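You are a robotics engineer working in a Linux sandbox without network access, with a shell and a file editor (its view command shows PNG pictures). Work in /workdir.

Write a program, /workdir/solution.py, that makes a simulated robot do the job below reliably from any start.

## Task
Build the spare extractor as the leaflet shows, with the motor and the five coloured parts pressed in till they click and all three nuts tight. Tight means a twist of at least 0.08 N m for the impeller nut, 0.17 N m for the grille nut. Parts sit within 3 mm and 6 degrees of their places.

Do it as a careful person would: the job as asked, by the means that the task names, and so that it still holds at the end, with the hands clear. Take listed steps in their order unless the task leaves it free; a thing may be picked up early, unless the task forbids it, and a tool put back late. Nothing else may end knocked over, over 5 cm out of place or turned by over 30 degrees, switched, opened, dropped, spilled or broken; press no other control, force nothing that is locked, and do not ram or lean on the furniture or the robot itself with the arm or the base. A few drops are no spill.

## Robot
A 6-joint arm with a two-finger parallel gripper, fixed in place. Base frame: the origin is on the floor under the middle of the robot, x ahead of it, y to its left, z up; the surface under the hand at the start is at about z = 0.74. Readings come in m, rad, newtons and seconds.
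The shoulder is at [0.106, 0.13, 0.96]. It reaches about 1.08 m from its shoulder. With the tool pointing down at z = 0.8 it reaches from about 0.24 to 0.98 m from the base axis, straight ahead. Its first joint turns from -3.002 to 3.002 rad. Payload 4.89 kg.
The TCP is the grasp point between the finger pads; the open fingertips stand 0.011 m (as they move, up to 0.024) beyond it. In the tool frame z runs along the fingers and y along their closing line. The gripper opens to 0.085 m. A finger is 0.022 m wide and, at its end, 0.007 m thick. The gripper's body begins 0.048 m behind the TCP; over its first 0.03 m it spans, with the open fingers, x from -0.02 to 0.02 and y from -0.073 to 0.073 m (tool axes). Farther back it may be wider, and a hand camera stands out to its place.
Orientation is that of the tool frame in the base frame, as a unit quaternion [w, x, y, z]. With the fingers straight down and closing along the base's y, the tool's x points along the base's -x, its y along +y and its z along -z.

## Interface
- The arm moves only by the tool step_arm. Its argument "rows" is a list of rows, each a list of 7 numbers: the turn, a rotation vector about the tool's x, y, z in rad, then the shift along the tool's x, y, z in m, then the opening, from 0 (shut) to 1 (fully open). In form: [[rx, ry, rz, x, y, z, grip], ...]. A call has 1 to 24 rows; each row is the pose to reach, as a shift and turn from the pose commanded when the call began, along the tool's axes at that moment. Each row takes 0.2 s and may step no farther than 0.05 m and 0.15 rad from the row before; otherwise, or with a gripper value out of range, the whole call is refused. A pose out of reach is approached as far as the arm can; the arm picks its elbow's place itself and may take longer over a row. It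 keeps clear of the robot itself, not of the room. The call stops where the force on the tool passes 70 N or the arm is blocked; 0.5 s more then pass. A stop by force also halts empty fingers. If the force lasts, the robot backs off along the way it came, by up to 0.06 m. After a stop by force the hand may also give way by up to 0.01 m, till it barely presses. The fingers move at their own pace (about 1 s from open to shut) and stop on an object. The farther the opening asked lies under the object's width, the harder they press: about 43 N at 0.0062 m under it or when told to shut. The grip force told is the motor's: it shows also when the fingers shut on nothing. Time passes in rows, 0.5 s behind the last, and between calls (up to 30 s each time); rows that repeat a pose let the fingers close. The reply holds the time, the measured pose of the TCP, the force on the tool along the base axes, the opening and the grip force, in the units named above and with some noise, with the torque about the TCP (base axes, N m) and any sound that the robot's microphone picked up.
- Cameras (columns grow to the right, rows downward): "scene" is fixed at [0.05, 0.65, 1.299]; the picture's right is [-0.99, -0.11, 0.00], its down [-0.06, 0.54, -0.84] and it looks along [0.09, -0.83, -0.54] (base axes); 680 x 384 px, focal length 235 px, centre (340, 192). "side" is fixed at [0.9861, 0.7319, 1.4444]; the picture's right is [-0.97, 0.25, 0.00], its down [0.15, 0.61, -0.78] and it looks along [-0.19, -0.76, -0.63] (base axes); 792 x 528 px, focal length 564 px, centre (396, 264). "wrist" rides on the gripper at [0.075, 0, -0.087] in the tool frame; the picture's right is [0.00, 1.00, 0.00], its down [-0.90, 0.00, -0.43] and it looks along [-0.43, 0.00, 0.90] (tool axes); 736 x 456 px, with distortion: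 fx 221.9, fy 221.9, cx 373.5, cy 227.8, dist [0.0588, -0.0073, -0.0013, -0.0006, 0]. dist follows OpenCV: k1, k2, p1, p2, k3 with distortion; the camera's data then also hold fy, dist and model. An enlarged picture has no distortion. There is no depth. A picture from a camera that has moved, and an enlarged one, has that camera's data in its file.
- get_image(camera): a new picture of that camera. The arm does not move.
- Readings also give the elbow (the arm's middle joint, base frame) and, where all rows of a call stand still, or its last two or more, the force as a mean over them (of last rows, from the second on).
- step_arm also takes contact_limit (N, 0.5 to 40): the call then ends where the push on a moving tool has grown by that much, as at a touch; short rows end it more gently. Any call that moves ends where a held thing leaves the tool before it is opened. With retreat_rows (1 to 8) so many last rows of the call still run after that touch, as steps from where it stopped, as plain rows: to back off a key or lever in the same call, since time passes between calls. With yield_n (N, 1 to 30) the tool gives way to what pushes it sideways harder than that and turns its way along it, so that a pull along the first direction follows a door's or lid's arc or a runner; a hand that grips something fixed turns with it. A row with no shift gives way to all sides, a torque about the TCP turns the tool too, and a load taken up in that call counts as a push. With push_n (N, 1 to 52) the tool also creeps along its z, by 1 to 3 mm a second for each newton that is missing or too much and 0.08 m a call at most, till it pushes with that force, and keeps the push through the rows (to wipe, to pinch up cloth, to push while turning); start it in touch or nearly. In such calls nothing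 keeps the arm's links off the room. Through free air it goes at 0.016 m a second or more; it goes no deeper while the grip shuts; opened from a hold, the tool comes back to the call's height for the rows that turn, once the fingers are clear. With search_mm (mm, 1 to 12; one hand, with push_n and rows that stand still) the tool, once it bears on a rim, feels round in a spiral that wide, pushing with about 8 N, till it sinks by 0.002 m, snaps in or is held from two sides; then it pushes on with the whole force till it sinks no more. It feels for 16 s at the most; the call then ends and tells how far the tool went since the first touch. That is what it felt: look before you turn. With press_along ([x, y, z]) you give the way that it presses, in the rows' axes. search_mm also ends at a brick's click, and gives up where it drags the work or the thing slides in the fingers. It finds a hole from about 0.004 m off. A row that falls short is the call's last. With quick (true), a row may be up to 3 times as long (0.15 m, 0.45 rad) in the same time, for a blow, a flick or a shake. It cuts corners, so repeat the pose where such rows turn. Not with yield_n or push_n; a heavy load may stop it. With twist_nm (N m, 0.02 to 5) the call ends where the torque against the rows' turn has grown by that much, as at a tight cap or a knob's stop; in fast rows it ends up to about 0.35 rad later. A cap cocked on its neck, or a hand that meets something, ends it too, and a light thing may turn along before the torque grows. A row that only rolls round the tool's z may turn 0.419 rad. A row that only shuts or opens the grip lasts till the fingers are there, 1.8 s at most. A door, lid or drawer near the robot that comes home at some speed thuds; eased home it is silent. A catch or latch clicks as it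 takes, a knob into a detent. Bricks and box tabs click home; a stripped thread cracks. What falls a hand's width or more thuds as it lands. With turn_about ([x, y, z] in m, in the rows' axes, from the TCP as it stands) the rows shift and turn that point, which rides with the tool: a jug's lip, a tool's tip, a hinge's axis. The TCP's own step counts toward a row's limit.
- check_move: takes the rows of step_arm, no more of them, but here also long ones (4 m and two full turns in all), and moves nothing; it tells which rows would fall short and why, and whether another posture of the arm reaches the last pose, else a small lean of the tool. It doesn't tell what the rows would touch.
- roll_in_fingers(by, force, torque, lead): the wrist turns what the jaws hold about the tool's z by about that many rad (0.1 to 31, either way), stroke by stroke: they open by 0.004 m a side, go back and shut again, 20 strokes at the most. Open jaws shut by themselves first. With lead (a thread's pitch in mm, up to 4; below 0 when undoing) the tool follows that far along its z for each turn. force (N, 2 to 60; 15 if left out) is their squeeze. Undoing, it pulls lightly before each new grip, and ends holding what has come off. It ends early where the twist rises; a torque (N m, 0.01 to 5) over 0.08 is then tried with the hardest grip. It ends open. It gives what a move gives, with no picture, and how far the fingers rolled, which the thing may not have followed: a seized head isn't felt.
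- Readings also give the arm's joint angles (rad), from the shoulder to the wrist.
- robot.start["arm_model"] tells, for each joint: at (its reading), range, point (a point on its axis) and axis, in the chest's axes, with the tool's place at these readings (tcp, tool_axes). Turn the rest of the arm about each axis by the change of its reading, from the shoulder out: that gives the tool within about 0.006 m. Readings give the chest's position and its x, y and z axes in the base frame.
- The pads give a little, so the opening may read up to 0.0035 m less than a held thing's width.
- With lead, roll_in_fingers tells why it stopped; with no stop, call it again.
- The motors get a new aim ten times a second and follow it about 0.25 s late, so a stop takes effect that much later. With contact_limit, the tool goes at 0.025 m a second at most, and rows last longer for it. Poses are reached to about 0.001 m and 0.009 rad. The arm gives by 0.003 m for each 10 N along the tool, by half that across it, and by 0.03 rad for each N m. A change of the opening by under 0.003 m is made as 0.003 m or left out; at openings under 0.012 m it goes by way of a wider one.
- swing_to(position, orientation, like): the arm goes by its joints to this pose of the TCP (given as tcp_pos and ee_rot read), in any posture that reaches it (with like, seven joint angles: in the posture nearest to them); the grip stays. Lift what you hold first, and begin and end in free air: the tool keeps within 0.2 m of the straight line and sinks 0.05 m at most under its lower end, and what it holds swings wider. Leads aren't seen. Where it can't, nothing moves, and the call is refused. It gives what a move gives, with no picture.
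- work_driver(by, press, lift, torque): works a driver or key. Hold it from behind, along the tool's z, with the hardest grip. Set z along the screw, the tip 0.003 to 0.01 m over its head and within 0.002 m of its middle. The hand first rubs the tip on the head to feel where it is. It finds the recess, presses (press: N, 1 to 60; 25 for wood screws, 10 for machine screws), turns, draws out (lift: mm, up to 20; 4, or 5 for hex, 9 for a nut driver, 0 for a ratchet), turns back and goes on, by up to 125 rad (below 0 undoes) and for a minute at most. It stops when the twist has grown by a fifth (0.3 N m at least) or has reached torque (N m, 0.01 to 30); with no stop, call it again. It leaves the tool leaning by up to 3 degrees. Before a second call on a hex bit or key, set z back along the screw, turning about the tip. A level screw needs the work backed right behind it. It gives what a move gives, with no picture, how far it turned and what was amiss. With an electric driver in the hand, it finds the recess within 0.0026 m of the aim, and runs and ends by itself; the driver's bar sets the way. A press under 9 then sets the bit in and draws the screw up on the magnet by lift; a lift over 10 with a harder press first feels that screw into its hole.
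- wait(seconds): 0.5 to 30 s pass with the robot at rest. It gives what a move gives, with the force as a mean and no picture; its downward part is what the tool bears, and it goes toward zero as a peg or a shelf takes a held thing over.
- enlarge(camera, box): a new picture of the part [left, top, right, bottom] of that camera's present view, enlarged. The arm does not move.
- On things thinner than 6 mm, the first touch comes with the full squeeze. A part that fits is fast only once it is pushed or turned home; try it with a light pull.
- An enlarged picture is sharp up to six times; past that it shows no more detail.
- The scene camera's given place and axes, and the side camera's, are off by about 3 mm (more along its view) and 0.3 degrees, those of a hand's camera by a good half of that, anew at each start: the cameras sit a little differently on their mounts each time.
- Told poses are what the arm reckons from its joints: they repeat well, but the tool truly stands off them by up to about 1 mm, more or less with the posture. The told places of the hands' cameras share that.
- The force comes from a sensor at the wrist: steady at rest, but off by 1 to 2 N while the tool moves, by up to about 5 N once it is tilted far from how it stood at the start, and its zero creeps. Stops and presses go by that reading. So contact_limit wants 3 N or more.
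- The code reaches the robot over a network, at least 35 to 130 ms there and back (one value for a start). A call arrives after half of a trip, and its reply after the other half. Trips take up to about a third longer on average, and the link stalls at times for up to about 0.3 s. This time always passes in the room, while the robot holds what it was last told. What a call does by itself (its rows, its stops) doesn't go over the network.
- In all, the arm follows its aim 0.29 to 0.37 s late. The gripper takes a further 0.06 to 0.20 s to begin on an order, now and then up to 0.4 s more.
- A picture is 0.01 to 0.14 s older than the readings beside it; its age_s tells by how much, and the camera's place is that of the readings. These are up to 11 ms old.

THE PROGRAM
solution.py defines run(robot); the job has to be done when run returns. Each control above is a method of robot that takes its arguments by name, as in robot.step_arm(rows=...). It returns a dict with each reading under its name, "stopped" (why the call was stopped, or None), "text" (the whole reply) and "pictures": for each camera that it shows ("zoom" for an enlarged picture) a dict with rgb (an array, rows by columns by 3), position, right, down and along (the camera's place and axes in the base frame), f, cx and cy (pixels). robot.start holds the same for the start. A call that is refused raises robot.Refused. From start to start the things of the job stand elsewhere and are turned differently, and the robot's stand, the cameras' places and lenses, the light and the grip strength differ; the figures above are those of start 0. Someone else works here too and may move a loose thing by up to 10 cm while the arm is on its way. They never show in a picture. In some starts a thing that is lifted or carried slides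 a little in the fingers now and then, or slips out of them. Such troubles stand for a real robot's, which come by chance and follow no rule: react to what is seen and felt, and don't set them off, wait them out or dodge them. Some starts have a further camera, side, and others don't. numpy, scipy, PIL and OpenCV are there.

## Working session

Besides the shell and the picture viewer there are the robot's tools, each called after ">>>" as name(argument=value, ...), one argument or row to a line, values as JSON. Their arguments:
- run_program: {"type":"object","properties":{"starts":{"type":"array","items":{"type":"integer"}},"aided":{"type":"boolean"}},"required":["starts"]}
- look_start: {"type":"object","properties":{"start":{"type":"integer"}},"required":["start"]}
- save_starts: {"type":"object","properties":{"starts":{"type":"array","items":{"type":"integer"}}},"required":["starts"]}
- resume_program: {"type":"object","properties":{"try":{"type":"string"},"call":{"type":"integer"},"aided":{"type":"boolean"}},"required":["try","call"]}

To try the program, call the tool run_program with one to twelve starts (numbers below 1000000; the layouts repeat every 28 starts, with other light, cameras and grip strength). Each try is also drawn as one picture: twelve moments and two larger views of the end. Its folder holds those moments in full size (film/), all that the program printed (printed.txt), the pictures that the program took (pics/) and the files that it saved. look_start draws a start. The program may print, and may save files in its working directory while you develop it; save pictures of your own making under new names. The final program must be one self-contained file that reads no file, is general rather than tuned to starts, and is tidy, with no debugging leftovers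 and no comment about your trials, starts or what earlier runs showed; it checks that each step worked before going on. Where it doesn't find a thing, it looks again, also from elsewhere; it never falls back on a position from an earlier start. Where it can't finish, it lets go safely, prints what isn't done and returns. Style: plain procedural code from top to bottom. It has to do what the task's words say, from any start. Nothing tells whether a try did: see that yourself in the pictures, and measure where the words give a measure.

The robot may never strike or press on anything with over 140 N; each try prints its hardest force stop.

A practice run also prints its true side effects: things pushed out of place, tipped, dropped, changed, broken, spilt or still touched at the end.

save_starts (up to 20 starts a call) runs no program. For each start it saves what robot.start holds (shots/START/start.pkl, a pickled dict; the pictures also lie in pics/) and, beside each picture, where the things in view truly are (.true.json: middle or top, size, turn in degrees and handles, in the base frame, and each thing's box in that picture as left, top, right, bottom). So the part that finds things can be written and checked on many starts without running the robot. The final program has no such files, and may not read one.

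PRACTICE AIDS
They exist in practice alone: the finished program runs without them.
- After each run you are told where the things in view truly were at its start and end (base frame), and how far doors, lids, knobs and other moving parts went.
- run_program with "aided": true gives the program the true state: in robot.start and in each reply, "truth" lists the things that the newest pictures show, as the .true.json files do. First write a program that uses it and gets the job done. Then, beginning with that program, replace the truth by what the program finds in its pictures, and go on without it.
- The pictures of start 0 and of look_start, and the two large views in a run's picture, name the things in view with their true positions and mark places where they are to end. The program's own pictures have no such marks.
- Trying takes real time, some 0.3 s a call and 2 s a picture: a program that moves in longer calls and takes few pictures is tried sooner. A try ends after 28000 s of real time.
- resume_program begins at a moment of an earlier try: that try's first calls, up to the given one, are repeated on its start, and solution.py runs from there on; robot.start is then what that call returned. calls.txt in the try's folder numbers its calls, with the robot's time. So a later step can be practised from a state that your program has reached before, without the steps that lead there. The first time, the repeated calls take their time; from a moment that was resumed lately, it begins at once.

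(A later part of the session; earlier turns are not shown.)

```bash
cd /workdir && cat src/i_do.py src/j_run.py
```

```text
# ---------------------------------------------------------------- taking and setting down

def held_pose(part):
    return S.tool @ part.in_hand


def back_off():
    """Goes back the way that leads into free air."""
    while S.retreat:
        follow(straight(S.retreat[0], 12))
        S.retreat.pop(0)


def check_grip(part, width):
    if not -3.8 < S.width - width < 1.5:
        raise Trouble(f"the {part.name} is not between the fingers")


def pick(part, stop):
    """Takes a part by a planned grasp, after a last look from just above it."""
    travel(shift(stop.empty) @ stop.tool, stop.opening)
    settle(shift(stop.empty) @ stop.tool)
    pic = close_picture(middle_of(part), 1.3 * part.radius + 6)
    fit = fit_part(part, pic, part.pose, (3, 1.5, 1), found_solids(part), (2, 2, 0.3, 0, 0, 0.05))
    grip = apply(invert(part.pose) @ stop.tool, Z * fingertip(stop.width))
    offset = (apply(fit.pose, grip) - apply(part.pose, grip)) * [1, 1, 0]
    TRACE("hover", part.name, part, pic, fit, offset)
    if fit.seen > 0.25 and (fit.likeness < 0.5 or fit.quality < 0.4 * part.bar or np.linalg.norm(offset) > 4):
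        raise Trouble(f"the {part.name} has moved")
    tool = shift(offset) @ stop.tool
    S.retreat, S.release, S.unloaded = [shift(stop.empty) @ tool], stop.opening, S.force
    if touch_down(shift(unit(stop.empty) * 2) @ tool, 8, 4):
        raise Trouble(f"the hand met something on its way to the {part.name}")
    settle(tool)
    set_opening(stop.width - 7)
    follow([S.tool])
    TRACE("grip", part.name, S.width, stop.width, S.force)
    check_grip(part, stop.width)
    part.in_hand, S.held, S.grip = invert(stop.tool) @ stop.pose, part, S.width
    S.retreat = [shift(stop.loaded) @ tool]
    back_off()
    check_grip(part, stop.width)


def see_in_hand(part):
    """Measures how a part sits between the fingers."""
    pose = held_pose(part)
    pic = close_picture(apply(pose, part.middle), 1.2 * part.radius + 4)
    screens, axes = obstacles(), S.tool[:3, :3]
    firm = fit_part(part, pic, pose, (2, 1, 0.7), screens, (0.8, 0.15, 0.15, 0.004, 0.012, 0.012), axes)
    loose = fit_part(part, pic, pose, (6, 3, 1.5, 0.7), screens, (4, 0.3, 4, 0.004, 0.2, 0.012), axes)
    for name, fit in (("firm", firm), ("loose", loose)):
        d = invert(S.tool) @ fit.pose @ invert(part.in_hand); c = apply(part.in_hand, part.middle)
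        TRACE(name, part.name, part, pic, fit, apply(d, c) - c, rotation_of(d) / DEG, round(fit.misfit))
    fit = loose if loose.misfit < 0.6 * firm.misfit - 15 else firm
    if fit.support > 0.3:
        part.in_hand = invert(S.tool) @ fit.pose


def let_go(part, stop):
    """Eases the push, opens the jaws and draws the hand back."""
    ease_off()
    part.pose, part.found, S.held = held_pose(part), True, None
    S.retreat, S.release = [shift(stop.empty) @ S.tool], stop.opening
    set_opening(stop.opening)
    back_off()


def ease_off():
    """Lifts the tool's aim till it barely presses."""
    for _ in range(4):
        excess = S.force - S.unloaded
        excess[2] = max(0, excess[2] - 2)
        if np.linalg.norm(excess) < 2.5:
            break
        send([shift(excess * [0.08, 0.08, 0.33]) @ S.tool] * 3)


def lower(part, tool):
    """Lowers the held part by touch towards a tool pose; returns how far above that pose it met something."""
    S.unloaded = S.force
    touch_down(shift(-3 * Z) @ tool)
    return S.tool[2, 3] - tool[2, 3]


def set_down(part, stop):
    """Sets the held part down on the bench."""
    travel(shift(stop.loaded) @ stop.tool)
    check_grip(part, stop.width)
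    see_in_hand(part)
    tool = stop.pose @ invert(part.in_hand)
    if room_at(tool, S.width, obstacles(), floor=0.3) < 1:
        tool = stop.tool
    S.retreat, S.release = [shift(stop.loaded) @ tool], stop.opening
    follow(straight(S.retreat[0]))
    if not touch_down(shift(6 * Z) @ tool, 6, 4):
        settle(shift(6 * Z) @ tool)
    height = lower(part, tool)
    TRACE("setdown", part.name, height)
    if height > 8:
        raise Trouble(f"the {part.name} met something above the bench")
    let_go(part, stop)
    part.pose = resting(part, stop.pose, middle_of(part))


# ---------------------------------------------------------------- building in

def push(force, rows=6, **options):
    """Presses straight down with the tool."""
    down = [float(v) for v in -S.tool[2, :3]]
    stopped = send([S.tool] * rows, push_n=force, press_along=down, **options)
    TRACE("push", force, S.tool[:3, 3] - S.housing[:3, 3], S.force, stopped)


def seat_in_view(part, stop):
    """The pose of a part's seat as the hand camera sees the housing from here."""
    radius = 105 if part.seats[0][:2] == (0, 0) or part.torque else 45
    pic = close_picture(apply(S.housing, [*stop.seat[:2], 0]), radius)
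    screens = [(held_pose(part), part.solids)]
    fit = fit_housing([pic], S.housing, (2, 1, 0.7), (1, 1, 0.15, 0, 0, 0.002), more=screens)
    pose = fit.pose @ invert(S.housing) @ stop.pose
    TRACE("seat", part.name, f"sup {fit.support:.2f} share {fit.share:.2f}", pose[:3, 3] - stop.pose[:3, 3])
    return pose if fit.support > 0.4 else stop.pose


def insert(part, stop):
    """Brings the held part into its socket or on to its pin; returns the tool pose at which it would be home."""
    travel(shift(stop.loaded + Z * (part.entry + 4)) @ stop.tool)
    check_grip(part, stop.width)
    see_in_hand(part)
    above = shift(Z * (part.entry + 4))
    tool = stop.pose @ invert(part.in_hand)
    if room_at(tool, stop.opening, obstacles()) < 0.3 or joints_for(shift(stop.loaded) @ above @ tool) is None:
        raise Trouble(f"the {part.name} has slid too far in the fingers")
    follow(straight(shift(stop.loaded) @ above @ tool))
    S.retreat, S.release = [above @ tool, shift(stop.loaded) @ above @ tool], stop.opening
    follow(straight(shift(unit(stop.loaded) * 8) @ above @ tool, 12))
    seat = stop.pose if part.name == "grille" else seat_in_view(part, stop)
    for x, y in ((0, 0), (0, 0), (1.2, 0), (-1.2, 0), (0, 1.2), (0, -1.2), (2.5, 0), (-2.5, 0)):
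        see_in_hand(part)
        tool = shift(S.tool[:3, :2] @ [x, y] * [1, 1, 0]) @ seat @ invert(part.in_hand)
        settle(above @ tool)
        height = touched = lower(part, tool)
        if part.ends and not S.clicked:
            push(18)
            height = S.tool[2, 3] - tool[2, 3]
        before = np.inf
        while not part.ends and part.snug < height < before - 1:
            push(8, search_mm=4)
            before, height = height, S.tool[2, 3] - tool[2, 3]
        ease_off()
        TRACE("insert", part.name, x, y, touched, height, S.tool[:2, 3] - tool[:2, 3], S.force)
        if S.clicked or height < part.snug:
            return shift((S.tool - tool)[:3, 3] * [1, 1, 0]) @ tool, touched
        follow(straight(shift(Z * max(0, touched - part.entry)) @ above @ tool, 5))
    raise Trouble(f"the {part.name} did not go in")


def pressing_pose(point, opening):
    """A free tool pose whose fingertips rest on a point."""
    solids, options = obstacles(), []
    for azimuth, tilt in itertools.product(np.arange(0, 360, 15) * DEG, (0, 8, 16, 24)):
        tool = pointing_down(azimuth) @ turn(Y * tilt * DEG)
        tool[:3, 3] = point - apply(tool, [-11 * np.sign(tool[2, 0].round(2)), 0, fingertip(opening)])
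        joints = joints_for(shift(Z * 35) @ tool)
        if joints is not None and joints[2] > 0.25:
            options.append((tilt + abs(joints - S.joints).sum(), tool))
    for _, tool in sorted(options, key=lambda option: option[0]):
        if min(room_at(shift(Z * lift) @ tool, opening, solids) for lift in (12, 25)) > 3:
            return tool
    raise Trouble("there is no room to press")


def feel_top(part, seat):
    """Sets the fingertips on a part's top; returns the tool pose that they would have if it were home."""
    opening = 0 if part.ends else 17
    tool = pressing_pose(apply(seat, Z * part.solids[0][2] * 2), opening)
    travel(shift(Z * 35) @ tool, opening)
    S.retreat, S.release = [shift(Z * 35) @ tool], opening
    follow(straight(shift(Z * 13) @ tool, 12))
    settle(shift(Z * 13) @ tool)
    return tool, lower(part, tool)


def press_home(part, seat):
    """Presses on a part's top till it clicks."""
    tool, height = feel_top(part, seat)
    TRACE("top", part.name, height, S.clicked)
    for force in (20, 30, 40, 52):
        if S.clicked and height < 2:
            break
        push(force)
        height = S.tool[2, 3] - tool[2, 3]
    ease_off()
    back_off()
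    TRACE("pressed", part.name, height, S.clicked)
    if not S.clicked or height > 2:
        raise Trouble(f"the {part.name} did not click")


def screw_home(part, tool):
    """Turns a nut that stands on its thread till it is tight; tool is the hand's pose when it is home."""
    height = S.tool[2, 3] - tool[2, 3]
    S.held = None
    for _ in range(7):
        reply = note(S.robot.roll_in_fingers(by=25, force=15, torque=part.torque, lead=0.8))
        S.opening = S.width
        rolled = float(re.search(r"fingers rolled: ([-\d.]+)", reply["text"]).group(1))
        height = max(0.3, height - 0.8 * rolled / (2 * math.pi))
        TRACE("roll", part.name, rolled, height, S.tool[:3, 3] - tool[:3, 3], reply["stopped"])
        if "torque asked for" in (reply["stopped"] or ""):
            return
        settle(shift(Z * height) @ tool)
    raise Trouble(f"the {part.name} did not get tight")


def build_in(part, stop):
    """Sets the held part into the housing and makes it fast."""
    S.clicked = False
    tool, touched = insert(part, stop)
    seat = tool @ part.in_hand
    if part.ends == "chamfer" and touched < 2 and not S.clicked:
        part.in_hand, part.evidence = end_for_end(part, part.in_hand), 3.0
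        raise Trouble(f"the {part.name} is upside down")
    if part.torque:
        screw_home(part, tool)
    let_go(part, stop)
    part.pose, part.seat = seat, stop.seat


def make_sure(part):
    """Presses a part home that has to click, and feels whether a nut is down."""
    if part.clicks:
        press_home(part, part.pose)
    elif part.torque:
        tool, height = feel_top(part, part.pose)
        back_off()
        TRACE("top", part.name, height)
        if height > 1.8:
            raise Trouble(f"the {part.name} is not down")


# ---------------------------------------------------------------- the job

def begin(robot):
    S.robot, S.hands, S.lens, S.clicked, S.held, S.room, S.fixtures = robot, {}, np.eye(4), False, None, None, []
    S.base = (np.array(robot.start["chest position"]) + robot.start["arm_model"]["point"][0]) * 1000
    S.bench, S.opening, S.parts, S.retreat, S.unloaded = 740.0, OPEN, parts_in_order(), [], np.zeros(3)
    note(robot.start)
    S.camera = picture_from(robot.start["pictures"]["wrist"])
    S.mount = invert(S.tool) @ S.camera.told


def recover():
    """Gets the hand empty and into free air after a step has failed."""
    part = S.held
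    if part is not None and S.width < S.grip - 1.5:
        part.pose, part.found, part.evidence, S.held = resting(part, np.eye(4), S.tool[:3, 3]), False, 0.0, None
    if S.retreat:
        ease_off()
        if S.held is None:
            set_opening(S.release)
        back_off()
    if S.held is not None:
        S.patience, spots = 400, free_spots(part, S.tool[:3, 3])
        stop = next(bench_stations(part, S.tool, part.in_hand, S.grip, spots, round(held_pose(part)[2, 2])), None)
        if stop is None:
            raise Trouble(f"there is no room to set the {part.name} down")
        set_down(part, stop)


def install(part):
    """Brings a part from where it lies into its seat; returns whether that worked."""
    setbacks = 0
    for _ in range(16):
        try:
            recover()
            SAVE(part.name + str(_))
            if part.seat is None:
                inspect(part)
                start, goal = choose_move(part)
                TRACE("move", part.name, part.evidence, start.tool[2, 2], start.width, start.opening, goal.seat, start.empty, goal.loaded)
                pick(part, start)
                (build_in if goal.seat else set_down)(part, goal)
            if part.seat is not None:
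                make_sure(part)
                return True
        except Trouble as trouble:
            print(trouble)
            TRACE("TROUBLE", trouble)
            setbacks += 1
            if setbacks > 3:
                break
    return False


def run(robot):
    begin(robot)
    survey_room()
    search(S.parts)
    for part in S.parts:
        if not install(part):
            print("Not done:", part.name)
            break
    else:
        print("done")
    travel(arm_frames(raised(S.tool, S.bench + 300))[-1])
```

```bash
cd /workdir && cat src/d_housing.py src/e_bench.py src/f_parts.py
```

```text
# ---------------------------------------------------------------- the housing

def loop(points):
    """Points of a closed curve with the directions along it."""
    return points, unit(np.roll(points, -1, 0) - np.roll(points, 1, 0))


def rectangle(half_x, half_y, z, count, x=0.0, y=0.0, inset=3.0):
    """Points on the sides of a rectangle, anticlockwise from above, with the directions along them."""
    points, tangents = [], []
    for quarter in range(4):
        out, along = heading(quarter * math.pi / 2), heading((quarter + 1) * math.pi / 2)
        depth, length = (half_x, half_y) if quarter % 2 == 0 else (half_y, half_x)
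        points.append([x, y, z] + out * depth + np.outer(np.linspace(inset - length, length - inset, count), along))
        tangents.append(np.tile(along, (count, 1)))
    return np.vstack(points), np.vstack(tangents)


def housing_outline(pic, pose):
    """Where the dark sockets and the bench meet the white plate in this picture; dark lies on the left."""
    eye = apply(invert(pose), pic.pose[:3, 3])
    curves = []
    for x, y, half_x, half_y, wall in SOCKETS:
        for grow, sense, inset in ((wall, 1, 2.5), (0, -1, 5.0)):
            if half_y is None:
                points, tangents = loop(circle(half_x + grow, 0, 20, x, y))
            else:
                points, tangents = rectangle(half_x + grow, half_y + grow, 0, 7, x, y, inset)
            turned_away = np.sum(np.cross(sense * tangents, Z) * (eye - points), 1) < 0
            curves.append((points + np.outer(turned_away, Z * SOCKET_HEIGHT), sense * tangents))
    points, tangents = rectangle(PLATE_HALF, PLATE_HALF, 0, 18)
    return tuple(np.vstack(v) for v in zip(*curves, (points, -tangents)))


def housing_solids():
    rows = [solid(-PLATE_HEIGHT, -3.5, 22, 104, x=side * 82) for side in (-1, 1)]
    rows += [solid(0, 47, 5, x=side * STUD_X) for side in (-1, 1)]
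    rows += [solid(-6, 0, PLATE_HALF, PLATE_HALF, bore=47), solid(-45, 0, 51, bore=47),
             solid(0, 7, 55.5, bore=52.5), solid(-42, -13, 47)]
    return rows + [solid(0, SOCKET_HEIGHT, a + wall, b and b + wall, x, y) for x, y, a, b, wall in SOCKETS]


def band_pass(image):
    """Keeps detail of the sockets' size, at half the resolution."""
    return (cv2.GaussianBlur(image, (0, 0), 1.7) - cv2.GaussianBlur(image, (0, 0), 7))[::2, ::2].copy()


def housing_template(yaw, step):
    """Lightness of the housing on the bench, seen from above."""
    line = np.arange(-150, 151, step)
    x, y = np.meshgrid(line, line)
    x, y = x * math.cos(yaw) + y * math.sin(yaw), y * math.cos(yaw) - x * math.sin(yaw)
    image = np.zeros(x.shape, np.float32)
    image[(abs(x) < PLATE_HALF) & (abs(y) < PLATE_HALF)] = 0.55
    image[np.hypot(x, y) < 47] = 0.05
    for cx, cy, a, b, wall in SOCKETS:
        image[(abs(x - cx) < a + wall) & (abs(y - cy) < (b or a) + wall)] = -0.4
    return band_pass(image)[8:-8, 8:-8]


def housing_guesses(pics, step=3.0):
    """The likeliest poses of the housing in these pictures, best first."""
    yaws = np.arange(0, 360, 7.5) * DEG
    templates = [housing_template(yaw, step) for yaw in yaws]
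    guesses = []
    for pic in pics:
        points, pixels, rgb = plan_view(pic, shift([*S.base[:2], S.bench + PLATE_HEIGHT]), 1110, step)
        image = band_pass(lightness(rgb))
        scores = np.array([cv2.matchTemplate(image, template, cv2.TM_CCOEFF_NORMED) for template in templates])
        edge, size = len(templates[0]) // 2, scores.shape[1]
        points, pixels = (v[::2, ::2][edge:edge + size, edge:edge + size] for v in (points, pixels))
        radius = np.linalg.norm((points - S.base)[..., :2], axis=-1)
        best = np.where(in_picture(pic, pixels, 10) & (radius > 300) & (radius < 1000), scores.max(0), -1)
        for _ in range(3):
            at = np.unravel_index(best.argmax(), best.shape)
            guesses.append((best[at], shift(points[at]) @ turn(Z * yaws[scores[:, at[0], at[1]].argmax()])))
            best[np.linalg.norm(points - points[at], axis=-1) < 150] = -1
    distinct = []
    for score, pose in sorted(guesses, key=lambda guess: -guess[0]):
        if all(gap_between(pose, other)[0] > 100 for other in distinct):
            distinct.append(pose)
    return distinct


def fit_housing(pics, pose, reaches, spread=(20, 20, 2, 0, 0, 0.1), calibrate=False, more=()):
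    screens = pack([*more, *((part.pose, part.solids) for part in S.parts if part.found and part is not S.held)])
    return fit_outline(pics, housing_outline, "dark", pose, spread, reaches, screens, calibrate=calibrate)


def find_housing():
    """Finds the housing roughly; returns the overview that showed it."""
    pics = [picture_from(data, name == "wrist") for name, data in S.robot.start["pictures"].items()]
    tried = []
    travel(arm_frames(raised(S.tool, S.bench + 400))[-1], OPEN)
    for _ in range(5):
        guesses = [pose for pose in housing_guesses(pics) if all(gap_between(pose, old)[0] > 100 for old in tried)]
        tried += guesses[:1]
        out = (tried[-1][:3, 3] - S.base) * [1, 1, 0]
        go_and_view(S.base * [1, 1, 0] + unit(out) * min(600, np.linalg.norm(out)) + Z * S.bench, 500)
        pic = wide_picture()
        guess = housing_guesses([pic])[0]
        fits = [fit_housing([pic], guess @ turn(Z * angle), (10, 5, 3)) for angle in (0, math.pi)]
        best = max(fits, key=lambda fit: fit.support)
        if best.support > 0.45 and best.share > 0.4:
            S.housing = best.pose
            return pic
        pics = [pic, picture_from(note(S.robot.get_image(camera="scene"))["pictures"]["scene"], False)]
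    raise Trouble("the housing was not found")


def feel_plate():
    """The height of the plate's top, felt with the fingertips between the sockets."""
    solids, yaw = obstacles(), rotation_of(S.housing)[2]
    for place, spin in itertools.product(((31, -72, 0), (-30, -76, 0), (10, 76, 0)), (math.pi, 0)):
        tool = shift(apply(S.housing, place) + Z * fingertip(0)) @ pointing_down(yaw + spin)
        if min(room_at(shift(Z * lift) @ tool, 0, solids) for lift in (6, 40)) > 3:
            travel(shift(Z * 40) @ tool, 0)
            follow(straight(shift(Z * 7) @ tool))
            felt = touch_down(shift(Z * -7) @ tool)
            height = S.tool[2, 3] - fingertip(0)
            follow(straight(shift(Z * 40) @ tool))
            if felt and abs(height - S.housing[2, 3]) < 5:
                return height
    raise Trouble("the plate could not be felt")


def measure_housing():
    """Fits the housing, and the hand camera's mount with it, to pictures from all round and a touch."""
    middle = S.housing[:3, 3]
    out = unit((middle - S.base) * [1, 1, 0])
    side = np.cross(Z, out)
    pics = []
    for spin, distance, direction in ((-160, 250, -Z + 0.2 * out), (-85, 170, -Z), (0, 190, -Z + 0.9 * out),
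                                      (0, 165, -Z), (70, 190, -Z + 0.3 * out - 0.6 * side), (160, 170, -Z)):
        if go_and_view(middle, distance, directions=[unit(direction)], spins=(spin - 8, spin, spin + 8)):
            pics.append(close_picture(middle, 105))
    S.housing = fit_housing(pics, S.housing, (6, 4, 2)).pose
    S.housing[2, 3] = feel_plate()
    fit = fit_housing(pics, S.housing, (4, 2.5, 1.5, 1), (20, 20, 0, 0, 0, 0.1), calibrate=True)
    if len(pics) < 3 or fit.support < 0.5:
        raise Trouble("the housing could not be measured")
    S.housing, S.bench = fit.pose, fit.pose[2, 3] - PLATE_HEIGHT


# ---------------------------------------------------------------- the bench and the leaflet

def flat_view(pic, centre, height, half, step):
    """A picture laid flat at a height over the bench; seen tells where neither the hand nor the housing is."""
    origin = shift([centre[0], centre[1], S.bench + height] - S.housing[:3, 3]) @ S.housing
    points, pixels, rgb = plan_view(pic, origin, half, step)
    free = np.ones(pic.rgb.shape[:2], np.uint8)
    hand = hand_spheres(pic.width)
    centres = apply(pic.tool, hand[:, :3])
    for pixel, depth, radius in zip(project(pic, centres), apply(invert(pic.pose), centres)[:, 2], hand[:, 3]):
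        if depth > 25:
            cv2.circle(free, pixel.astype(int).tolist(), int((1.35 * radius + 1) * pic.focal[0] / depth), 0, -1)
    eye = pic.pose[:3, 3]
    steep = unit(eye - points)[..., 2] > 0.42
    seen = (in_picture(pic, pixels, 2) & (sample(free, pixels) > 0) & steep).astype(np.uint8)
    view = SimpleNamespace(points=points, rgb=rgb, seen=seen, origin=origin, half=half, step=step, eye=eye)
    cover(view, S.housing, housing_solids(), 4)
    return view


def cover(view, pose, solids, margin):
    """Marks what these solids hide in a flat view as not seen."""
    eye = apply(invert(view.origin), view.eye)
    for x, y, z, half_x, half_y, half_z, radius, _ in solids:
        rim = circle(radius, 0, 16) if radius else grid((-half_x, half_x), (-half_y, half_y), [0])
        corners = apply(invert(view.origin) @ pose, np.vstack([rim + [x, y, z + dz] for dz in (-half_z, half_z)]))
        cast = eye + (corners - eye) * eye[2] / np.maximum(eye[2] - corners[:, 2:], 0.1 * eye[2])
        polygon = cv2.convexHull(np.round((cast[:, :2] + view.half) / view.step).astype(np.int32))
        cv2.fillConvexPoly(view.seen, polygon, 0)
        cv2.polylines(view.seen, [polygon], True, 0, max(1, round(2 * margin / view.step)))


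def like_bench(rgb):
    return np.linalg.norm(chroma(rgb) - S.bench_chroma, axis=-1) < 0.085


def map_bench(pics):
    """Finds the bench's colour and outline, and from it the room that the hand may use."""
    views = [flat_view(pic, S.housing[:3, 3], 0, 900, 4) for pic in pics]
    local = apply(invert(S.housing), views[0].points)
    around = (abs(local[..., 0]) < 260) & (local[..., 1] > -190) & (local[..., 1] < 110)
    S.bench_chroma = np.median(np.vstack([chroma(view.rgb[around & (view.seen > 0)]) for view in views]), 0)
    votes = sum(view.seen * (2.0 * like_bench(view.rgb) - 1) for view in views)
    top = cv2.morphologyEx((votes > 0).astype(np.uint8), cv2.MORPH_OPEN, np.ones((7, 7)))
    labels = cv2.connectedComponents(top | around.astype(np.uint8))[1]
    on_top = local[(labels == labels[around][0]) & (top > 0)]
    low, high = on_top.min(0), on_top.max(0)
    S.top = apply(S.housing, grid((low[0], high[0]), (low[1], high[1]), [0])[[0, 2, 3, 1]])[:, :2]
    outline = np.vstack([S.top, S.top - 300 * S.housing[:2, 1], circle(330, 0, 12, *S.base[:2])[:, :2]])
    S.room = cv2.convexHull(outline.astype(np.float32))[:, 0].astype(float)
    return local, np.clip(votes, -1, 1).astype(np.float32), views[0].step


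def find_leaflet(local, votes, step):
    """Finds the leaflet's lower edge, with bench before it and paper behind; returns it as an obstacle."""
    x, y = np.meshgrid(*[np.arange(-280, 281, step)] * 2)
    behind = (abs(local[..., 0]) < 300) & (local[..., 1] > 100) & (local[..., 1] < 450)
    best = (0.0, None)
    for yaw in np.arange(-40, 41, 2) * DEG:
        u, v = x * math.cos(yaw) + y * math.sin(yaw), y * math.cos(yaw) - x * math.sin(yaw)
        template = (1.0 * ((abs(u) < 240) & (v < 0) & (v > -25)) - ((abs(u) < 210) & (v > 0) & (v < 40))
                    + ((abs(u) > 220) & (abs(u) < 260) & (v > 0) & (v < 25)))
        score = np.where(behind, cv2.filter2D(votes, -1, (template / abs(template).sum()).astype(np.float32)), 0)
        at = np.unravel_index(score.argmax(), score.shape)
        if score[at] > best[0]:
            best = (score[at], S.housing @ shift(local[at]) @ turn(Z * yaw))
    if best[0] < 0.5:
        return None
    return [(best[1] @ turn(-X * 31 * DEG), [solid(0, 325, 225, 22, y=16)]), (best[1], [solid(0, 150, 225, 55, y=150)])]


def on_bench(x, y):
    return apply(S.housing, [x, y, -PLATE_HEIGHT])


def survey_room():
    """Finds the housing, the bench and the leaflet."""
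    pics = [find_housing()]
    leaflet = [(S.housing, [solid(-PLATE_HEIGHT, 215, 500, 200, y=320)])]
    S.fixtures = [(S.housing, housing_solids())] + leaflet
    for places in (((300, 0), (-350, 0)), ((0, 60), (-150, 90), (150, 90))):
        pics += [wide_picture() for x, y in places if go_and_view(on_bench(x, y), 420)]
        found = find_leaflet(*map_bench(pics))
        if found:
            leaflet = found
            break
    S.fixtures = [(S.housing, housing_solids())] + leaflet
    measure_housing()
    S.fixtures = [(S.housing, housing_solids())] + leaflet


# ---------------------------------------------------------------- the parts

def lathe(*profile):
    return np.vstack([circle(radius, z, 48) for radius, z in profile])


def block(half_x, half_y, height, edge):
    """Corners of a box with rounded edges."""
    corners = grid((edge - half_x, half_x - edge), (edge - half_y, half_y - edge), (edge, height - edge))
    return (corners[:, None] + edge * unit(grid(*[(-1, 0, 1)] * 3))).reshape(-1, 3)


def skin_of(solids, inset=0.0):
    """Points on the surface of these solids, or a little under it."""
    points = []
    for x, y, z, half_x, half_y, half_z, radius, bore in solids:
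        levels = np.linspace(z - half_z + inset, z + half_z - inset, int(half_z / 6) + 2)
        if radius:
            points += [circle(max(radius - inset, (radius + bore) / 2), level, 8 + int(radius / 2), x, y) for level in levels]
        else:
            lines = [np.linspace(inset - half, half - inset, min(int(half / 7) + 2, 14)) for half in (half_x, half_y)]
            face = grid(lines[0], lines[1], levels)
            rim = (abs(face[:, 0]) > half_x - inset - 0.1) | (abs(face[:, 1]) > half_y - inset - 0.1)
            points.append(face[rim] + [x, y, 0])
    return np.vstack(points)


def new_part(name, look, hulls, solids, handles, seats, entry, **more):
    """A part, with its origin in the middle of its foot and z upwards as it is built in.

    look names its colour; hulls are convex pieces of its outline; rims are circles (radius, z, x) on its upper
    faces and bands circles (radius, z) round its side; core are points that must show its colour, around patch.
    A handle is (point, closing axis or None across a round body, width, how far the fingertips reach below the point).
    seats are where its foot may end, in the housing's frame; entry is how far above the seat it meets the rim,
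    and under the height snug it has gone in.
    rests are the other ways in which it can lie on the bench; ends says what tells its top from its foot.
    bar is the least quality of a fit that counts as the part.
    """
    skin = skin_of(solids)
    part = SimpleNamespace(name=name, look=look, hulls=hulls, solids=solids, handles=handles, seats=seats, entry=entry,
                           skin=skin, core=skin_of(solids, 2.0), middle=Z * skin[:, 2].max() / 2, rims=[], bands=[],
                           rests=[], round=True, ends=None, clicks=False, torque=None, bar=0.45, snug=2.0,
                           pose=None, found=False, evidence=0.0, grain=np.inf, seat=None, in_hand=None)
    part.radius, part.patch = np.linalg.norm(skin - part.middle, axis=1).max(), part.middle
    vars(part).update(more)
    return part


def box_part(name, look, socket):
    x, y, half_x, half_y = *socket[:2], socket[2] - 0.6, socket[3] - 0.6
    handles = [(Z * z, axis, 2 * half, 7) for axis, half in ((Y, half_y), (X, half_x)) for z in (7, 13.5, 20, 23)]
    return new_part(name, look, [block(half_x - 0.1, half_y - 0.1, 26.8, 1.3) + 0.1 * Z], [solid(0, 27, half_x, half_y)],
                    handles + [(13.5 * Z, Z, 27, 7)], [(x, y, 0)], SOCKET_HEIGHT,
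                    rests=[X, Y], round=False, ends="label", clicks=True, snug=6.8)


def can_part(name, look, socket):
    r = socket[2] - 0.6
    handles = [(Z * z, None, 2 * r, 7) for z in (7, 13.5, 20, 23)] + [(13.5 * Z, Z, 27, 7)]
    return new_part(name, look, [lathe((r - 1.5, 0), (r, 1.5), (r, 25), (r - 2, 27))], [solid(0, 27, r)],
                    handles, [(*socket[:2], 0)], SOCKET_HEIGHT, rests=[X], ends="chamfer", clicks=True, snug=6.8)


def nut_part(name, look, r, face, height, seats, entry, torque):
    """A knurled nut; a metal one mirrors the bench in its side, so that only its face shows."""
    sides = dict(patch=Z * height) if look == "metal" else dict(rests=[X])
    hulls = [] if look == "metal" else [lathe((r - 0.3, 0.5), (r - 0.3, height - 0.7))]
    return new_part(name, look, hulls, [solid(0, height, r)], [(Z * 8, None, 2 * r, 5.5)], seats, entry, torque=torque,
                    rims=[(face, height, 0), (2.9, height, 0)], core=circle(r - 4.5, height - 1, 12), bar=0.5,
                    snug=min(entry - 1.5, 9), **sides)


def parts_in_order():
    """The loose parts, in the leaflet's order."""
    motor = new_part("motor", "metal",
                     [lathe((18, 0), (19.85, 2), (19.85, 42.7), (19, 43.7)), lathe((2.6, 46), (2.6, 71), (2.2, 80))],
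                     [solid(0, 44, 20), solid(44, 80, 3)],
                     [(Z * z, None, 40, 9) for z in (12, 22, 28, 38)] + [(Z * 22, Z, 44, -7.5)],
                     [(0, 0, -39)], 26, bands=[(19.85, 12.2), (19.85, 31.9)], rims=[(19, 44, 0), (6.2, 45, 0)],
                     patch=22 * Z, rests=[X], clicks=True, bar=0.3, snug=3.5)
    ring = new_part("inlet ring", "grey", [lathe((51.7, 0), (51.7, 27.6))], [solid(0, 28, 52, bore=49)],
                    [(50.5 * heading(a) + 22 * Z, heading(a), 4.5, 8) for a in np.arange(0, 360, 30) * DEG],
                    [(0, 0, 0)], 7, rims=[(51.5, 28, 0), (48.3, 28, 0)])
    impeller = new_part("impeller", "teal", [], [solid(0, 24.5, 18), solid(1, 12.5, 43)],
                        [(Z * 21, None, 36, 6)], [(0, 0, 7)], 34, rims=[(18, 24, 0), (3.3, 25, 0)],
                        core=circle(12, 24, 12))
    grille = new_part("grille", "white", [block(95, 95, 32, 0.5)], [solid(0, 32, 95, 95), solid(32, 53, 24)],
                      [(Z * 44, None, 48, 9)], [(0, 0, 0)], 18, round=False,
                      rims=[(3.5, 32, -STUD_X), (3.5, 32, STUD_X)])
    studs = [(-STUD_X, 0, 32), (STUD_X, 0, 32)]
    return [box_part("terminal block", "orange", SOCKETS[0]), box_part("humidity sensor", "green", SOCKETS[1]),
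            box_part("timer", "blue", SOCKETS[2]), can_part("pilot lamp", "red", SOCKETS[3]),
            can_part("capacitor", "yellow", SOCKETS[4]), motor, ring, impeller,
            nut_part("impeller nut", "black", 13, 12.25, 13, [(0, 0, 32)], 9, 0.13), grille,
            nut_part("first grille nut", "metal", 12, 11, 14, studs, 15, 0.24),
            nut_part("second grille nut", "metal", 12, 11, 14, studs, 15, 0.24)]


def resting(part, rotation, place):
    """The pose of a part that rests on the bench, turned so, with its middle over this place."""
    pose = rotation.copy()
    pose[:3, 3] = 0
    lowest = min(apply(pose, np.vstack([*part.hulls, part.skin]))[:, 2])
    middle = apply(pose, part.middle)
    pose[:3, 3] = [place[0] - middle[0], place[1] - middle[1], S.bench - lowest]
    return pose


def middle_of(part):
    return apply(part.pose, part.middle)


def end_for_end(part, pose):
    return pose @ turn_about(part.middle, X * math.pi)
```

```bash
cd /workdir && cat src/g_see.py src/h_plan.py
```

```text
# ---------------------------------------------------------------- seeing the parts

def ramp(value, zero, one):
    return np.clip((value - zero) / (one - zero), 0, 1)


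def resembles(pic, rgb, look):
    """How much these colours of a picture look like a part's, from 0 to 1."""
    tint = chroma(rgb) - S.bench_chroma
    strength = np.linalg.norm(tint, axis=-1)
    if look in TINTS:
        wanted = np.array(TINTS[look])
        return ramp(strength / np.linalg.norm(wanted), 0.4, 0.6) * ramp(unit(tint) @ unit(wanted), 0.95, 0.978)
    coarse = pic.rgb[::8, ::8]
    bench = coarse[like_bench(coarse)]
    light = lightness(rgb) - np.median(lightness(bench if len(bench) > 20 else coarse))
    pale = ramp(strength, 0.45, 0.35)
    plain = pale * ramp(tint @ [0.72, -0.69], 0.04, 0.09)
    return {"white": plain * ramp(light, 0.0, 0.2),
            "grey": plain * ramp(light, 0.55, 0.35),
            "black": plain * ramp(light, -0.1, -0.35),
            "metal": np.maximum(plain, pale * ramp(abs(light), 0.4, 0.7))}[look]


def silhouette(pic, pose, hull, spacing):
    """Points along the outline of a convex body, anticlockwise as seen, with the directions along it."""
    local = apply(invert(pic.pose) @ pose, hull)
    flat = local[:, :2] / np.maximum(local[:, 2:], 1)
    corners = hull[cv2.convexHull(flat.astype(np.float32), clockwise=True, returnPoints=False)[:, 0]]
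    sides = np.roll(corners, -1, 0) - corners
    sight = unit(corners - apply(invert(pose), pic.pose[:3, 3]))
    ends = np.cumsum(np.linalg.norm(np.cross(sides, sight), axis=1))
    along = np.arange(spacing / 2, ends[-1], spacing)
    index = np.searchsorted(ends, along)
    rest = (ends[index] - along) / np.diff(ends, prepend=0)[index]
    return corners[index] + (1 - rest[:, None]) * sides[index], unit(sides[index])


def part_outline(part, pic, pose):
    """The edges of a part that face the camera."""
    eye = apply(invert(pose), pic.pose[:3, 3])
    spacing = max(part.radius / 22, 0.8 * np.linalg.norm(eye) / pic.focal[0])
    curves = [silhouette(pic, pose, hull, spacing) for hull in part.hulls]
    for radius, z, x in part.rims:
        points, tangents = loop(circle(radius, z, int(np.clip(6 * radius / spacing, 16, 60)), x))
        curves.append((points, tangents) if eye[2] > z else (points[:0], tangents[:0]))
    for radius, z in part.bands:
        points, tangents = loop(circle(radius, z, 60))
        facing = np.sum(unit(points * [1, 1, 0]) * unit(eye - points), 1) > 0.3
        curves.append((points[facing], tangents[facing]))
    points, tangents = (np.vstack(v) for v in zip(*curves))
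    if len(part.solids) > 1 and len(points):
        clear = unscreened(eye, points, pack([(np.eye(4), part.solids)]), -1.0)
        points, tangents = points[clear], tangents[clear]
    return points, tangents


def likeness(part, pic, points, screens):
    """How much these points have a part's colour in a picture, and what share of them is in sight."""
    pixels = project(pic, points)
    seen = in_picture(pic, pixels, 2) & in_sight(pic, points, screens)
    if not seen.any():
        return 0.0, 0.0
    return resembles(pic, sample(pic.rgb, pixels[None, seen])[0], part.look).mean(), seen.mean()


def surroundings(part, pic, pose):
    """Points of the bench that show just outside a part."""
    eye = pic.pose[:3, 3]
    points, tangents = silhouette(pic, pose, part.skin, part.radius / 6)
    sight = unit(apply(pose, points) - eye)
    outward = unit(np.cross(sight, tangents @ pose[:3, :3].T))
    sight = apply(pose, points) + outward * (2 + 1.5 * grain_of(pic, pose[:3, 3])) - eye
    return eye + sight * (S.bench - eye[2]) / np.minimum(sight[:, 2:], -1)


def grain_of(pic, point):
    """The size of a pixel at this point."""
    return np.linalg.norm(point - pic.pose[:3, 3]) / pic.focal[0]


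def fit_part(part, pic, pose, reaches, screens, spread=(10, 10, 0, 0, 0, 0.4), axes=None):
    tint = TINTS.get(part.look) if part.hulls else None
    fit = fit_outline([pic], lambda p, at: part_outline(part, p, at), tint, pose, spread, reaches, screens, axes)
    fit.likeness, fit.seen = likeness(part, pic, apply(fit.pose, part.core), screens)
    fit.outside = likeness(part, pic, surroundings(part, pic, fit.pose), screens)[0]
    fit.quality = fit.support * fit.likeness * (1 - 0.7 * fit.outside)
    return fit


def best_fit(part, pic, place, screens):
    """The way of resting that fits a picture best, for a part whose middle shows in front of this place."""
    eye, scale = pic.pose[:3, 3], float(np.clip(part.radius / 6, 3, 10)) if part.hulls else 3.5
    yaws = np.arange(0, 360 if part.bands else 180, 22.5 if part.round else 15) * DEG
    ways = [[turn(Z * yaw) @ turn(axis * math.pi / 2) for yaw in yaws] for axis in [0 * Z] + part.rests]
    if part.round:
        ways[0] = [shift(offset) for offset in (0 * Z, *circle(part.radius / 4, 0, 6))]
    best = []
    for starts in ways:
        fits = []
        for start in starts:
            pose = resting(part, start, place)
            patch = apply(pose, part.patch)
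            pose = shift(eye + (place - eye) * (patch[2] - eye[2]) / (place[2] - eye[2]) - patch + start[:3, 3]) @ pose
            fits.append(fit_part(part, pic, pose, (2 * scale, scale), screens))
        best += sorted(fits, key=lambda fit: -fit.quality)[:4]
    fits = [fit_part(part, pic, fit.pose, (scale, 2, 1), screens) for fit in best]
    return max(fits, key=lambda fit: fit.quality * min(1, fit.seen + 0.5))


def candidates(part, pic, view):
    """Places in a flat view where a patch of the part's colour and size lies, best first."""
    outer = part.radius + 4
    line = np.arange(-(outer + 10) // view.step, (outer + 10) // view.step + 1) * view.step
    radius = np.hypot(*np.meshgrid(line - line.mean(), line - line.mean()))
    _, _, _, half_x, half_y, _, body, bore = max(part.solids, key=lambda row: row[3] + row[6])
    inner = (radius < (body or min(half_x, half_y)) + 1) & (radius >= bore - 3)
    around = (radius > outer) & (radius < outer + 10) | (radius < bore - 18)
    seen = view.seen.astype(np.float32)
    match = resembles(pic, view.rgb, part.look).astype(np.float32) * seen
    means = []
    for kernel in (inner, around):
        kernel = (kernel / kernel.sum()).astype(np.float32)
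        share = cv2.filter2D(seen, -1, kernel)
        means.append(cv2.filter2D(match, -1, kernel) / np.maximum(share, 0.6))
    score = means[0] - 0.7 * means[1]
    places = []
    while len(places) < 3 and score.max() > 0.25:
        places.append(view.points[np.unravel_index(score.argmax(), score.shape)])
        score[np.linalg.norm(view.points - places[-1], axis=-1) < 1.5 * outer] = 0
    return places


def found_solids(*ignored):
    return obstacles(*ignored, *(part for part in S.parts if not part.found))


def accept(part, pic, fit):
    """Takes a fit as the part's pose; what is known of its ends is kept if it has hardly moved."""
    pose = fit.pose
    if part.ends and part.pose is not None:
        pose = max((pose, end_for_end(part, pose)), key=lambda option: option[:3, 2] @ part.pose[:3, 2])
        if pose[:3, 2] @ part.pose[:3, 2] < 0.9 or np.linalg.norm(apply(pose, part.middle) - middle_of(part)) > 8:
            part.evidence = 0.0
    part.pose, part.found, part.grain = pose, True, grain_of(pic, pose[:3, 3])


def lettering(part, pic, pose, screens):
    """1 if a box shows its white lettering on top, -1 if that end is plain, 0 if it can't be seen well."""
    half_x, half_y = part.solids[0][3:5]
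    points = apply(pose, grid(np.arange(3 - half_x, half_x - 2.9, 0.4), np.arange(3 - half_y, half_y - 2.9, 0.4), [27]))
    pixels = project(pic, points)
    seen = in_picture(pic, pixels) & in_sight(pic, points, screens)
    if seen.mean() < 0.5 or unit(pic.pose[:3, 3] - points[0]) @ pose[:3, 2] < 0.4:
        return 0
    tint = (chroma(sample(pic.rgb, pixels[None, seen])[0]) - S.bench_chroma - [0.12, -0.12]) @ unit(np.array(TINTS[part.look]))
    palest = np.percentile(tint, 3) / np.median(tint)
    TRACE("letter", part.name, round(palest, 2), round(seen.mean(), 2))
    return 1 if palest < 0.55 else -1 if palest > 0.7 and seen.mean() > 0.8 else 0


def weigh_ends(part, pic):
    """Adds what a close picture tells about which end is the top, and turns the pose over if need be."""
    screens, poses = found_solids(part), (part.pose, end_for_end(part, part.pose))
    if part.ends == "label":
        part.evidence += 1.5 * (lettering(part, pic, poses[0], screens) - lettering(part, pic, poses[1], screens))
    elif part.ends == "chamfer" and abs(part.pose[2, 2]) < 0.5:
        as_is, turned = (fit_part(part, pic, pose, (1, 0.6), screens).misfit for pose in poses)
        TRACE("chamfer", part.name, round(as_is), round(turned), round(pic.pose[:3, 2] @ part.pose[:3, 2], 2))
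        part.evidence += np.clip((turned - as_is) / 25, -1.5, 1.5)
    if part.evidence < 0:
        part.pose, part.evidence = poses[1], -part.evidence
    part.evidence = min(part.evidence, 1.4)


def identify(part, place):
    """Takes an enlarged picture of a place and takes what lies there for this part, if it is that."""
    pic = close_picture(place, 1.4 * part.radius + 8)
    screens = found_solids(part)
    fit = best_fit(part, pic, place, screens)
    rivals = [other for other in S.parts if part.torque and other.torque and other.look != part.look]
    bar = max([part.bar] + [best_fit(other, pic, place, screens).quality for other in rivals[:1]])
    TRACE("identify", part.name, part, pic, fit, bar)
    part.found = fit.quality > bar and fit.seen > 0.4
    if part.found:
        accept(part, pic, fit)
        weigh_ends(part, pic)
    return part.found


def take_stock():
    """Checks the loose parts that the hand camera shows now, and looks for those that are missing."""
    pic = wide_picture()
    loose = [part for part in S.parts if part.seat is None and part is not S.held]
    for part in loose:
        if part.found and grain_of(pic, middle_of(part)) < 1.6:
            fit = fit_part(part, pic, part.pose, (4, 2), found_solids(part))
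            moved = np.linalg.norm(apply(fit.pose, part.middle) - middle_of(part))
            if fit.seen > 0.7 and (fit.quality < 0.65 * part.bar or moved > 4):
                part.found = fit.likeness > 0.5 and identify(part, apply(fit.pose, part.patch))
    missing = sorted((part for part in loose if not part.found), key=lambda part: (part.look not in TINTS, -part.radius))
    if not missing:
        return
    eye = pic.pose[:3, 3]
    view = flat_view(pic, eye, 12, 2 * round(eye[2] - S.bench), 2)
    view.seen &= inside(S.top, view.points) > 5
    for pose, solids in S.fixtures + [(part.pose, part.solids) for part in S.parts if part.found]:
        cover(view, pose, solids, 2)
    for part in missing:
        screens = found_solids()
        fits = [best_fit(part, pic, place, screens) for place in candidates(part, pic, view) if grain_of(pic, place) < 2.2]
        for fit in sorted(fits, key=lambda fit: -fit.quality * fit.seen)[:2]:
            if fit.quality > 0.7 * part.bar and fit.seen > 0.4 and identify(part, apply(fit.pose, part.patch)):
                cover(view, part.pose, part.solids, 2)
                break


def search(wanted):
    """Looks over the bench, from above and then from the side, till these parts are found."""
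    views = [(middle_of(part), 260, -Z) for part in wanted if part.pose is not None]
    views += [(on_bench(x, y), 290, -Z) for x, y in ((-330, -60), (-40, -150), (300, -60))]
    for x, y in ((0, 130), (130, 0), (0, -120), (-130, 0)):
        views.append((on_bench(x, y), 190, unit(S.housing[:3, :3] @ [-x, -y, -700])))
    views += [(on_bench(x, y), 290, -Z) for x, y in ((400, 130), (520, -100), (-520, -100), (-380, 150))]
    for x, y in ((0, -70), (40, 85), (-40, 85), (0, -20)):
        views.append((on_bench(x, y), 230, unit(S.housing[:3, :3] @ [-x, -2 * y, -1.5 * abs(y)])))
    for target, distance, direction in views:
        if all(part.found for part in wanted):
            break
        if go_and_view(target, distance, directions=[direction]):
            take_stock()
    return all(part.found for part in wanted)


def inspect(part):
    """Measures from nearby where a part lies, and which of its ends is the top."""
    for _ in range(4):
        if not part.found and not search([part]):
            raise Trouble(f"the {part.name} was not found")
        place = apply(part.pose, part.patch)
        go_and_view(place, 135 + part.radius)
        take_stock()
        near = part.found and np.linalg.norm(apply(part.pose, part.patch) - place) < 30
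        if near and identify(part, apply(part.pose, part.patch)):
            break
    else:
        raise Trouble(f"the {part.name} could not be measured")
    axis = part.pose[:3, 2]
    if abs(axis[2]) > 0.7:
        views = [[-Z]] if part.ends == "label" else []
    elif part.ends == "label":
        views = [[unit(axis - Z), unit(-axis - Z)], [unit(axis - 0.8 * Z)], [unit(-axis - 0.8 * Z)]]
    else:
        views = [[unit(side * np.cross(axis, Z) - 1.5 * Z)] for side in (1, -1)]
    for directions in views:
        if part.ends and part.evidence < 1 and go_and_view(middle_of(part), 150, directions=directions, slack=22):
            identify(part, middle_of(part))


# ---------------------------------------------------------------- planning how to move a part

def grasps(part, pose, tilts):
    """Tool poses and widths by which a part can be held, the handiest first."""
    options = []
    for point, axis, width, dip in part.handles:
        centre = apply(pose, point)
        if axis is not None:
            closings = [pose[:3, :3] @ axis]
        elif abs(pose[2, 2]) > 0.7:
            closings = [heading(angle) for angle in np.arange(0, 180, 15) * DEG]
        else:
            closings = [np.cross(pose[:3, 2], Z)]
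        for closing, sense, tilt in itertools.product([c for c in closings if abs(c[2]) < 0.3], (1, -1),
                                                      {*tilts, *(-t for t in tilts)}):
            y = sense * unit(closing * [1, 1, 0])
            z = apply(turn(y * tilt * DEG), -Z)
            x = np.cross(y, z)
            if pose[2, 2] < -0.7 and tilt:
                tip = centre + unit(z * [1, 1, 0]) * (min(part.skin.max(0)) - 2.5) - 11 * np.sign(x[2]) * x
            else:
                tip = centre + 11 * np.clip(2 * x[2], -1, 1) * x
                tip[2] = max(S.bench + 2, centre[2] - dip) + 11 * abs(x[2])
            tool = frame(x, y, z, tip - fingertip(width) * z)
            joints = joints_for(tool)
            if joints is not None:
                askew = np.linalg.norm(point - part.patch) + 25 * max(0, -x[2]) + 3 * max(0, -dip)
                options.append((abs(tilt) + askew + 0.1 * width + 2 * abs(joints[5]), tool, width))
    return [option[1:] for option in sorted(options, key=lambda option: option[0])]


def way_out(tool, width, solids, margin, load=None):
    """A free straight shift from a pose to one that is well clear of everything; None if there is none."""
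    if load is not None:
        margin = min(margin, clearances(joints_for(tool), width, solids, load)[0] - 0.2)
    inward = math.atan2(*(S.base - tool[:3, 3])[1::-1])
    slanted = [unit(Z + lean * heading(inward + a * DEG)) for lean in (0.45, 1.2, 2.5) for a in (0, 45, -45, 90, -90, 135, -135, 180)]
    for direction in [Z, -tool[:3, 2], *slanted]:
        for length in range(4, 150, 4):
            room = room_at(shift(direction * length) @ tool, width, solids, load)
            if room < max(margin, -0.5):
                break
            if room >= 15 and length * direction[2] >= 30:
                return direction * length
    return None


def station(part, pose, tool, width, gap, margin, lift=0.0):
    """How the hand comes to and leaves a part at this pose, empty and, from lift above it, loaded; or None."""
    opening, above = min(OPEN, width + 2 * gap), shift(Z * lift) @ tool
    S.patience -= 1
    if joints_for(tool) is None or joints_for(above) is None:
        return None
    others, with_part = obstacles(part), obstacles(part, more=[(pose, part.solids)])
    if (min(room_at(at, w, others) for at in (tool, above) for w in (width, opening)) < margin
            or room_at(tool, opening, with_part) < min(margin, 1)):
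        return None
    empty = way_out(tool, opening, with_part, min(margin, 1))
    if empty is None:
        return None
    loaded = way_out(above, width, others, margin, apply(invert(above) @ shift(Z * lift) @ pose, part.skin))
    if loaded is None:
        return None
    return SimpleNamespace(pose=pose, tool=tool, width=width, opening=opening, empty=empty, loaded=loaded, seat=None)


def by_effort(poses, in_hand, joints):
    """Those poses of a held part that the arm reaches, the ones nearest to a posture first."""
    options = []
    for pose in poses:
        there = joints_for(pose @ invert(in_hand))
        if there is not None:
            options.append((abs(there - joints).sum() + 1.5 * abs(there[5]), pose))
    return [pose for _, pose in sorted(options, key=lambda option: option[0])]


def seat_station(part, tool, in_hand, width):
    """Where a part that is held so can be set into the housing; None if it can't."""
    if part.clicks and min(apply(invert(in_hand), grid((-11, 11), [0], [fingertip(width)]))[:, 2]) < part.entry + 2:
        return None
    for seat in part.seats:
        if any(other.seat == seat and other.look == part.look for other in S.parts):
            continue
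        yaws = np.arange(0, 360, 15 if part.round else 180) * DEG
        poses = [S.housing @ shift(seat) @ turn(Z * yaw) for yaw in yaws]
        for pose in by_effort(poses, in_hand, joints_for(tool)):
            if joints_for(shift(unit((pose[:3, 3] - S.base) * [1, 1, 0]) * 8) @ pose @ invert(in_hand)) is not None:
                stop = station(part, pose, pose @ invert(in_hand), width, 4, 1.8, part.entry + 4)
                if stop:
                    stop.seat = seat
                    return stop
    return None


def free_spots(part, near):
    """Open places on the bench within easy reach."""
    line = np.arange(-860, 861, 20.0)
    points = grid(line, line, [0]) + [*S.base[:2], S.bench + 15]
    radius = np.linalg.norm((points - S.base)[:, :2], axis=1)
    useful = (radius > 400) & (radius < 860) & (inside(S.top, points) > 45 + 0.8 * part.radius)
    points, radius = points[useful], radius[useful]
    room = distances(points, obstacles(part)) - part.radius
    cost = (0.08 * np.linalg.norm(points - near, axis=1) + 0.3 * np.maximum(0, abs(radius - 600) - 80)
            + 0.5 * np.maximum(0, 260 - inside(S.room, points)) - np.minimum(room, 90))
    cost[room < 15] = np.inf
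    spots = []
    while len(spots) < 5 and len(cost) and cost.min() < np.inf:
        spots.append(points[cost.argmin()])
        cost[np.linalg.norm(points - spots[-1], axis=1) < 60] = np.inf
    return spots


def bench_stations(part, tool, in_hand, width, spots, up):
    """Where a part that is held so can be set down with its top upwards (1), sideways (0) or downwards (-1)."""
    pose = tool @ in_hand
    for angle in (0, math.pi / 2, -math.pi / 2):
        turned = turn(unit(tool[:3, 1] * [1, 1, 0]) * angle) @ pose
        steepest = turned[:3, np.argmax(abs(turned[2, :3]))]
        level = np.cross(steepest * np.sign(steepest[2]), Z) if up or not part.round else np.cross(turned[:3, 2], turned[:3, 2] * [1, 1, 0])
        turned = turn(unit(level) * math.asin(min(1.0, np.linalg.norm(level)))) @ turned
        there, hand = resting(part, turned, Z) @ invert(in_hand), hand_spheres(width)
        if abs(turned[2, 2] - up) > 0.1 or there[2, 2] > -0.45 or min(apply(there, hand[:, :3])[:, 2] - hand[:, 3]) < S.bench + 1.2:
            continue
        for spot in spots:
            poses = [resting(part, turn(Z * yaw) @ turned, spot) for yaw in np.arange(0, 360, 30) * DEG]
            for goal in by_effort(poses, in_hand, joints_for(tool)):
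                stop = S.patience > 0 and station(part, goal, goal @ invert(in_hand), width, 7, 6)
                if stop:
                    yield stop


def plan_move(part, pose, gap, margin, relocate=False):
    """A grasp and a goal that bring a part nearer to its seat; None if there are none with this much room.

    An upright part goes to its seat, a lying one is stood up and one that is upside down is laid down.
    With relocate the part is only carried to a place from which that can be done.
    """
    up = round(pose[2, 2])
    if relocate:
        tilts = (0, 15, 25, 32, 38, 42, 45, 48, 52, 57)
    elif up < 1:
        tilts = (45, 50)
    else:
        tilts = (0,) if part.torque else (0, 12, 20, 28)
    spots = free_spots(part, pose[:3, 3]) if relocate or up < 1 else []
    others = obstacles(part)
    for tool, width in grasps(part, pose, tilts):
        if S.patience <= 0 or room_at(tool, width + 2 * gap, others) < margin:
            continue
        in_hand = invert(tool) @ pose
        if up == 1 and not relocate:
            goals = filter(None, [seat_station(part, tool, in_hand, width)])
        else:
            goals = bench_stations(part, tool, in_hand, width, spots, up if relocate else up + 1)
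        start = None
        for goal in itertools.islice(goals, 6):
            start = start or station(part, pose, tool, width, gap, margin)
            if not start:
                break
            if goal.seat or plan_move(part, goal.pose, *ROOMS[0]):
                return start, goal
    return None


def choose_move(part):
    """The roomiest way to bring a part on from where it is."""
    for (gap, margin), relocate in itertools.product(ROOMS, (False, True)):
        S.patience = 400
        move = plan_move(part, part.pose, gap, margin, relocate)
        if move:
            return move
    raise Trouble(f"there is no room to take the {part.name}")
```

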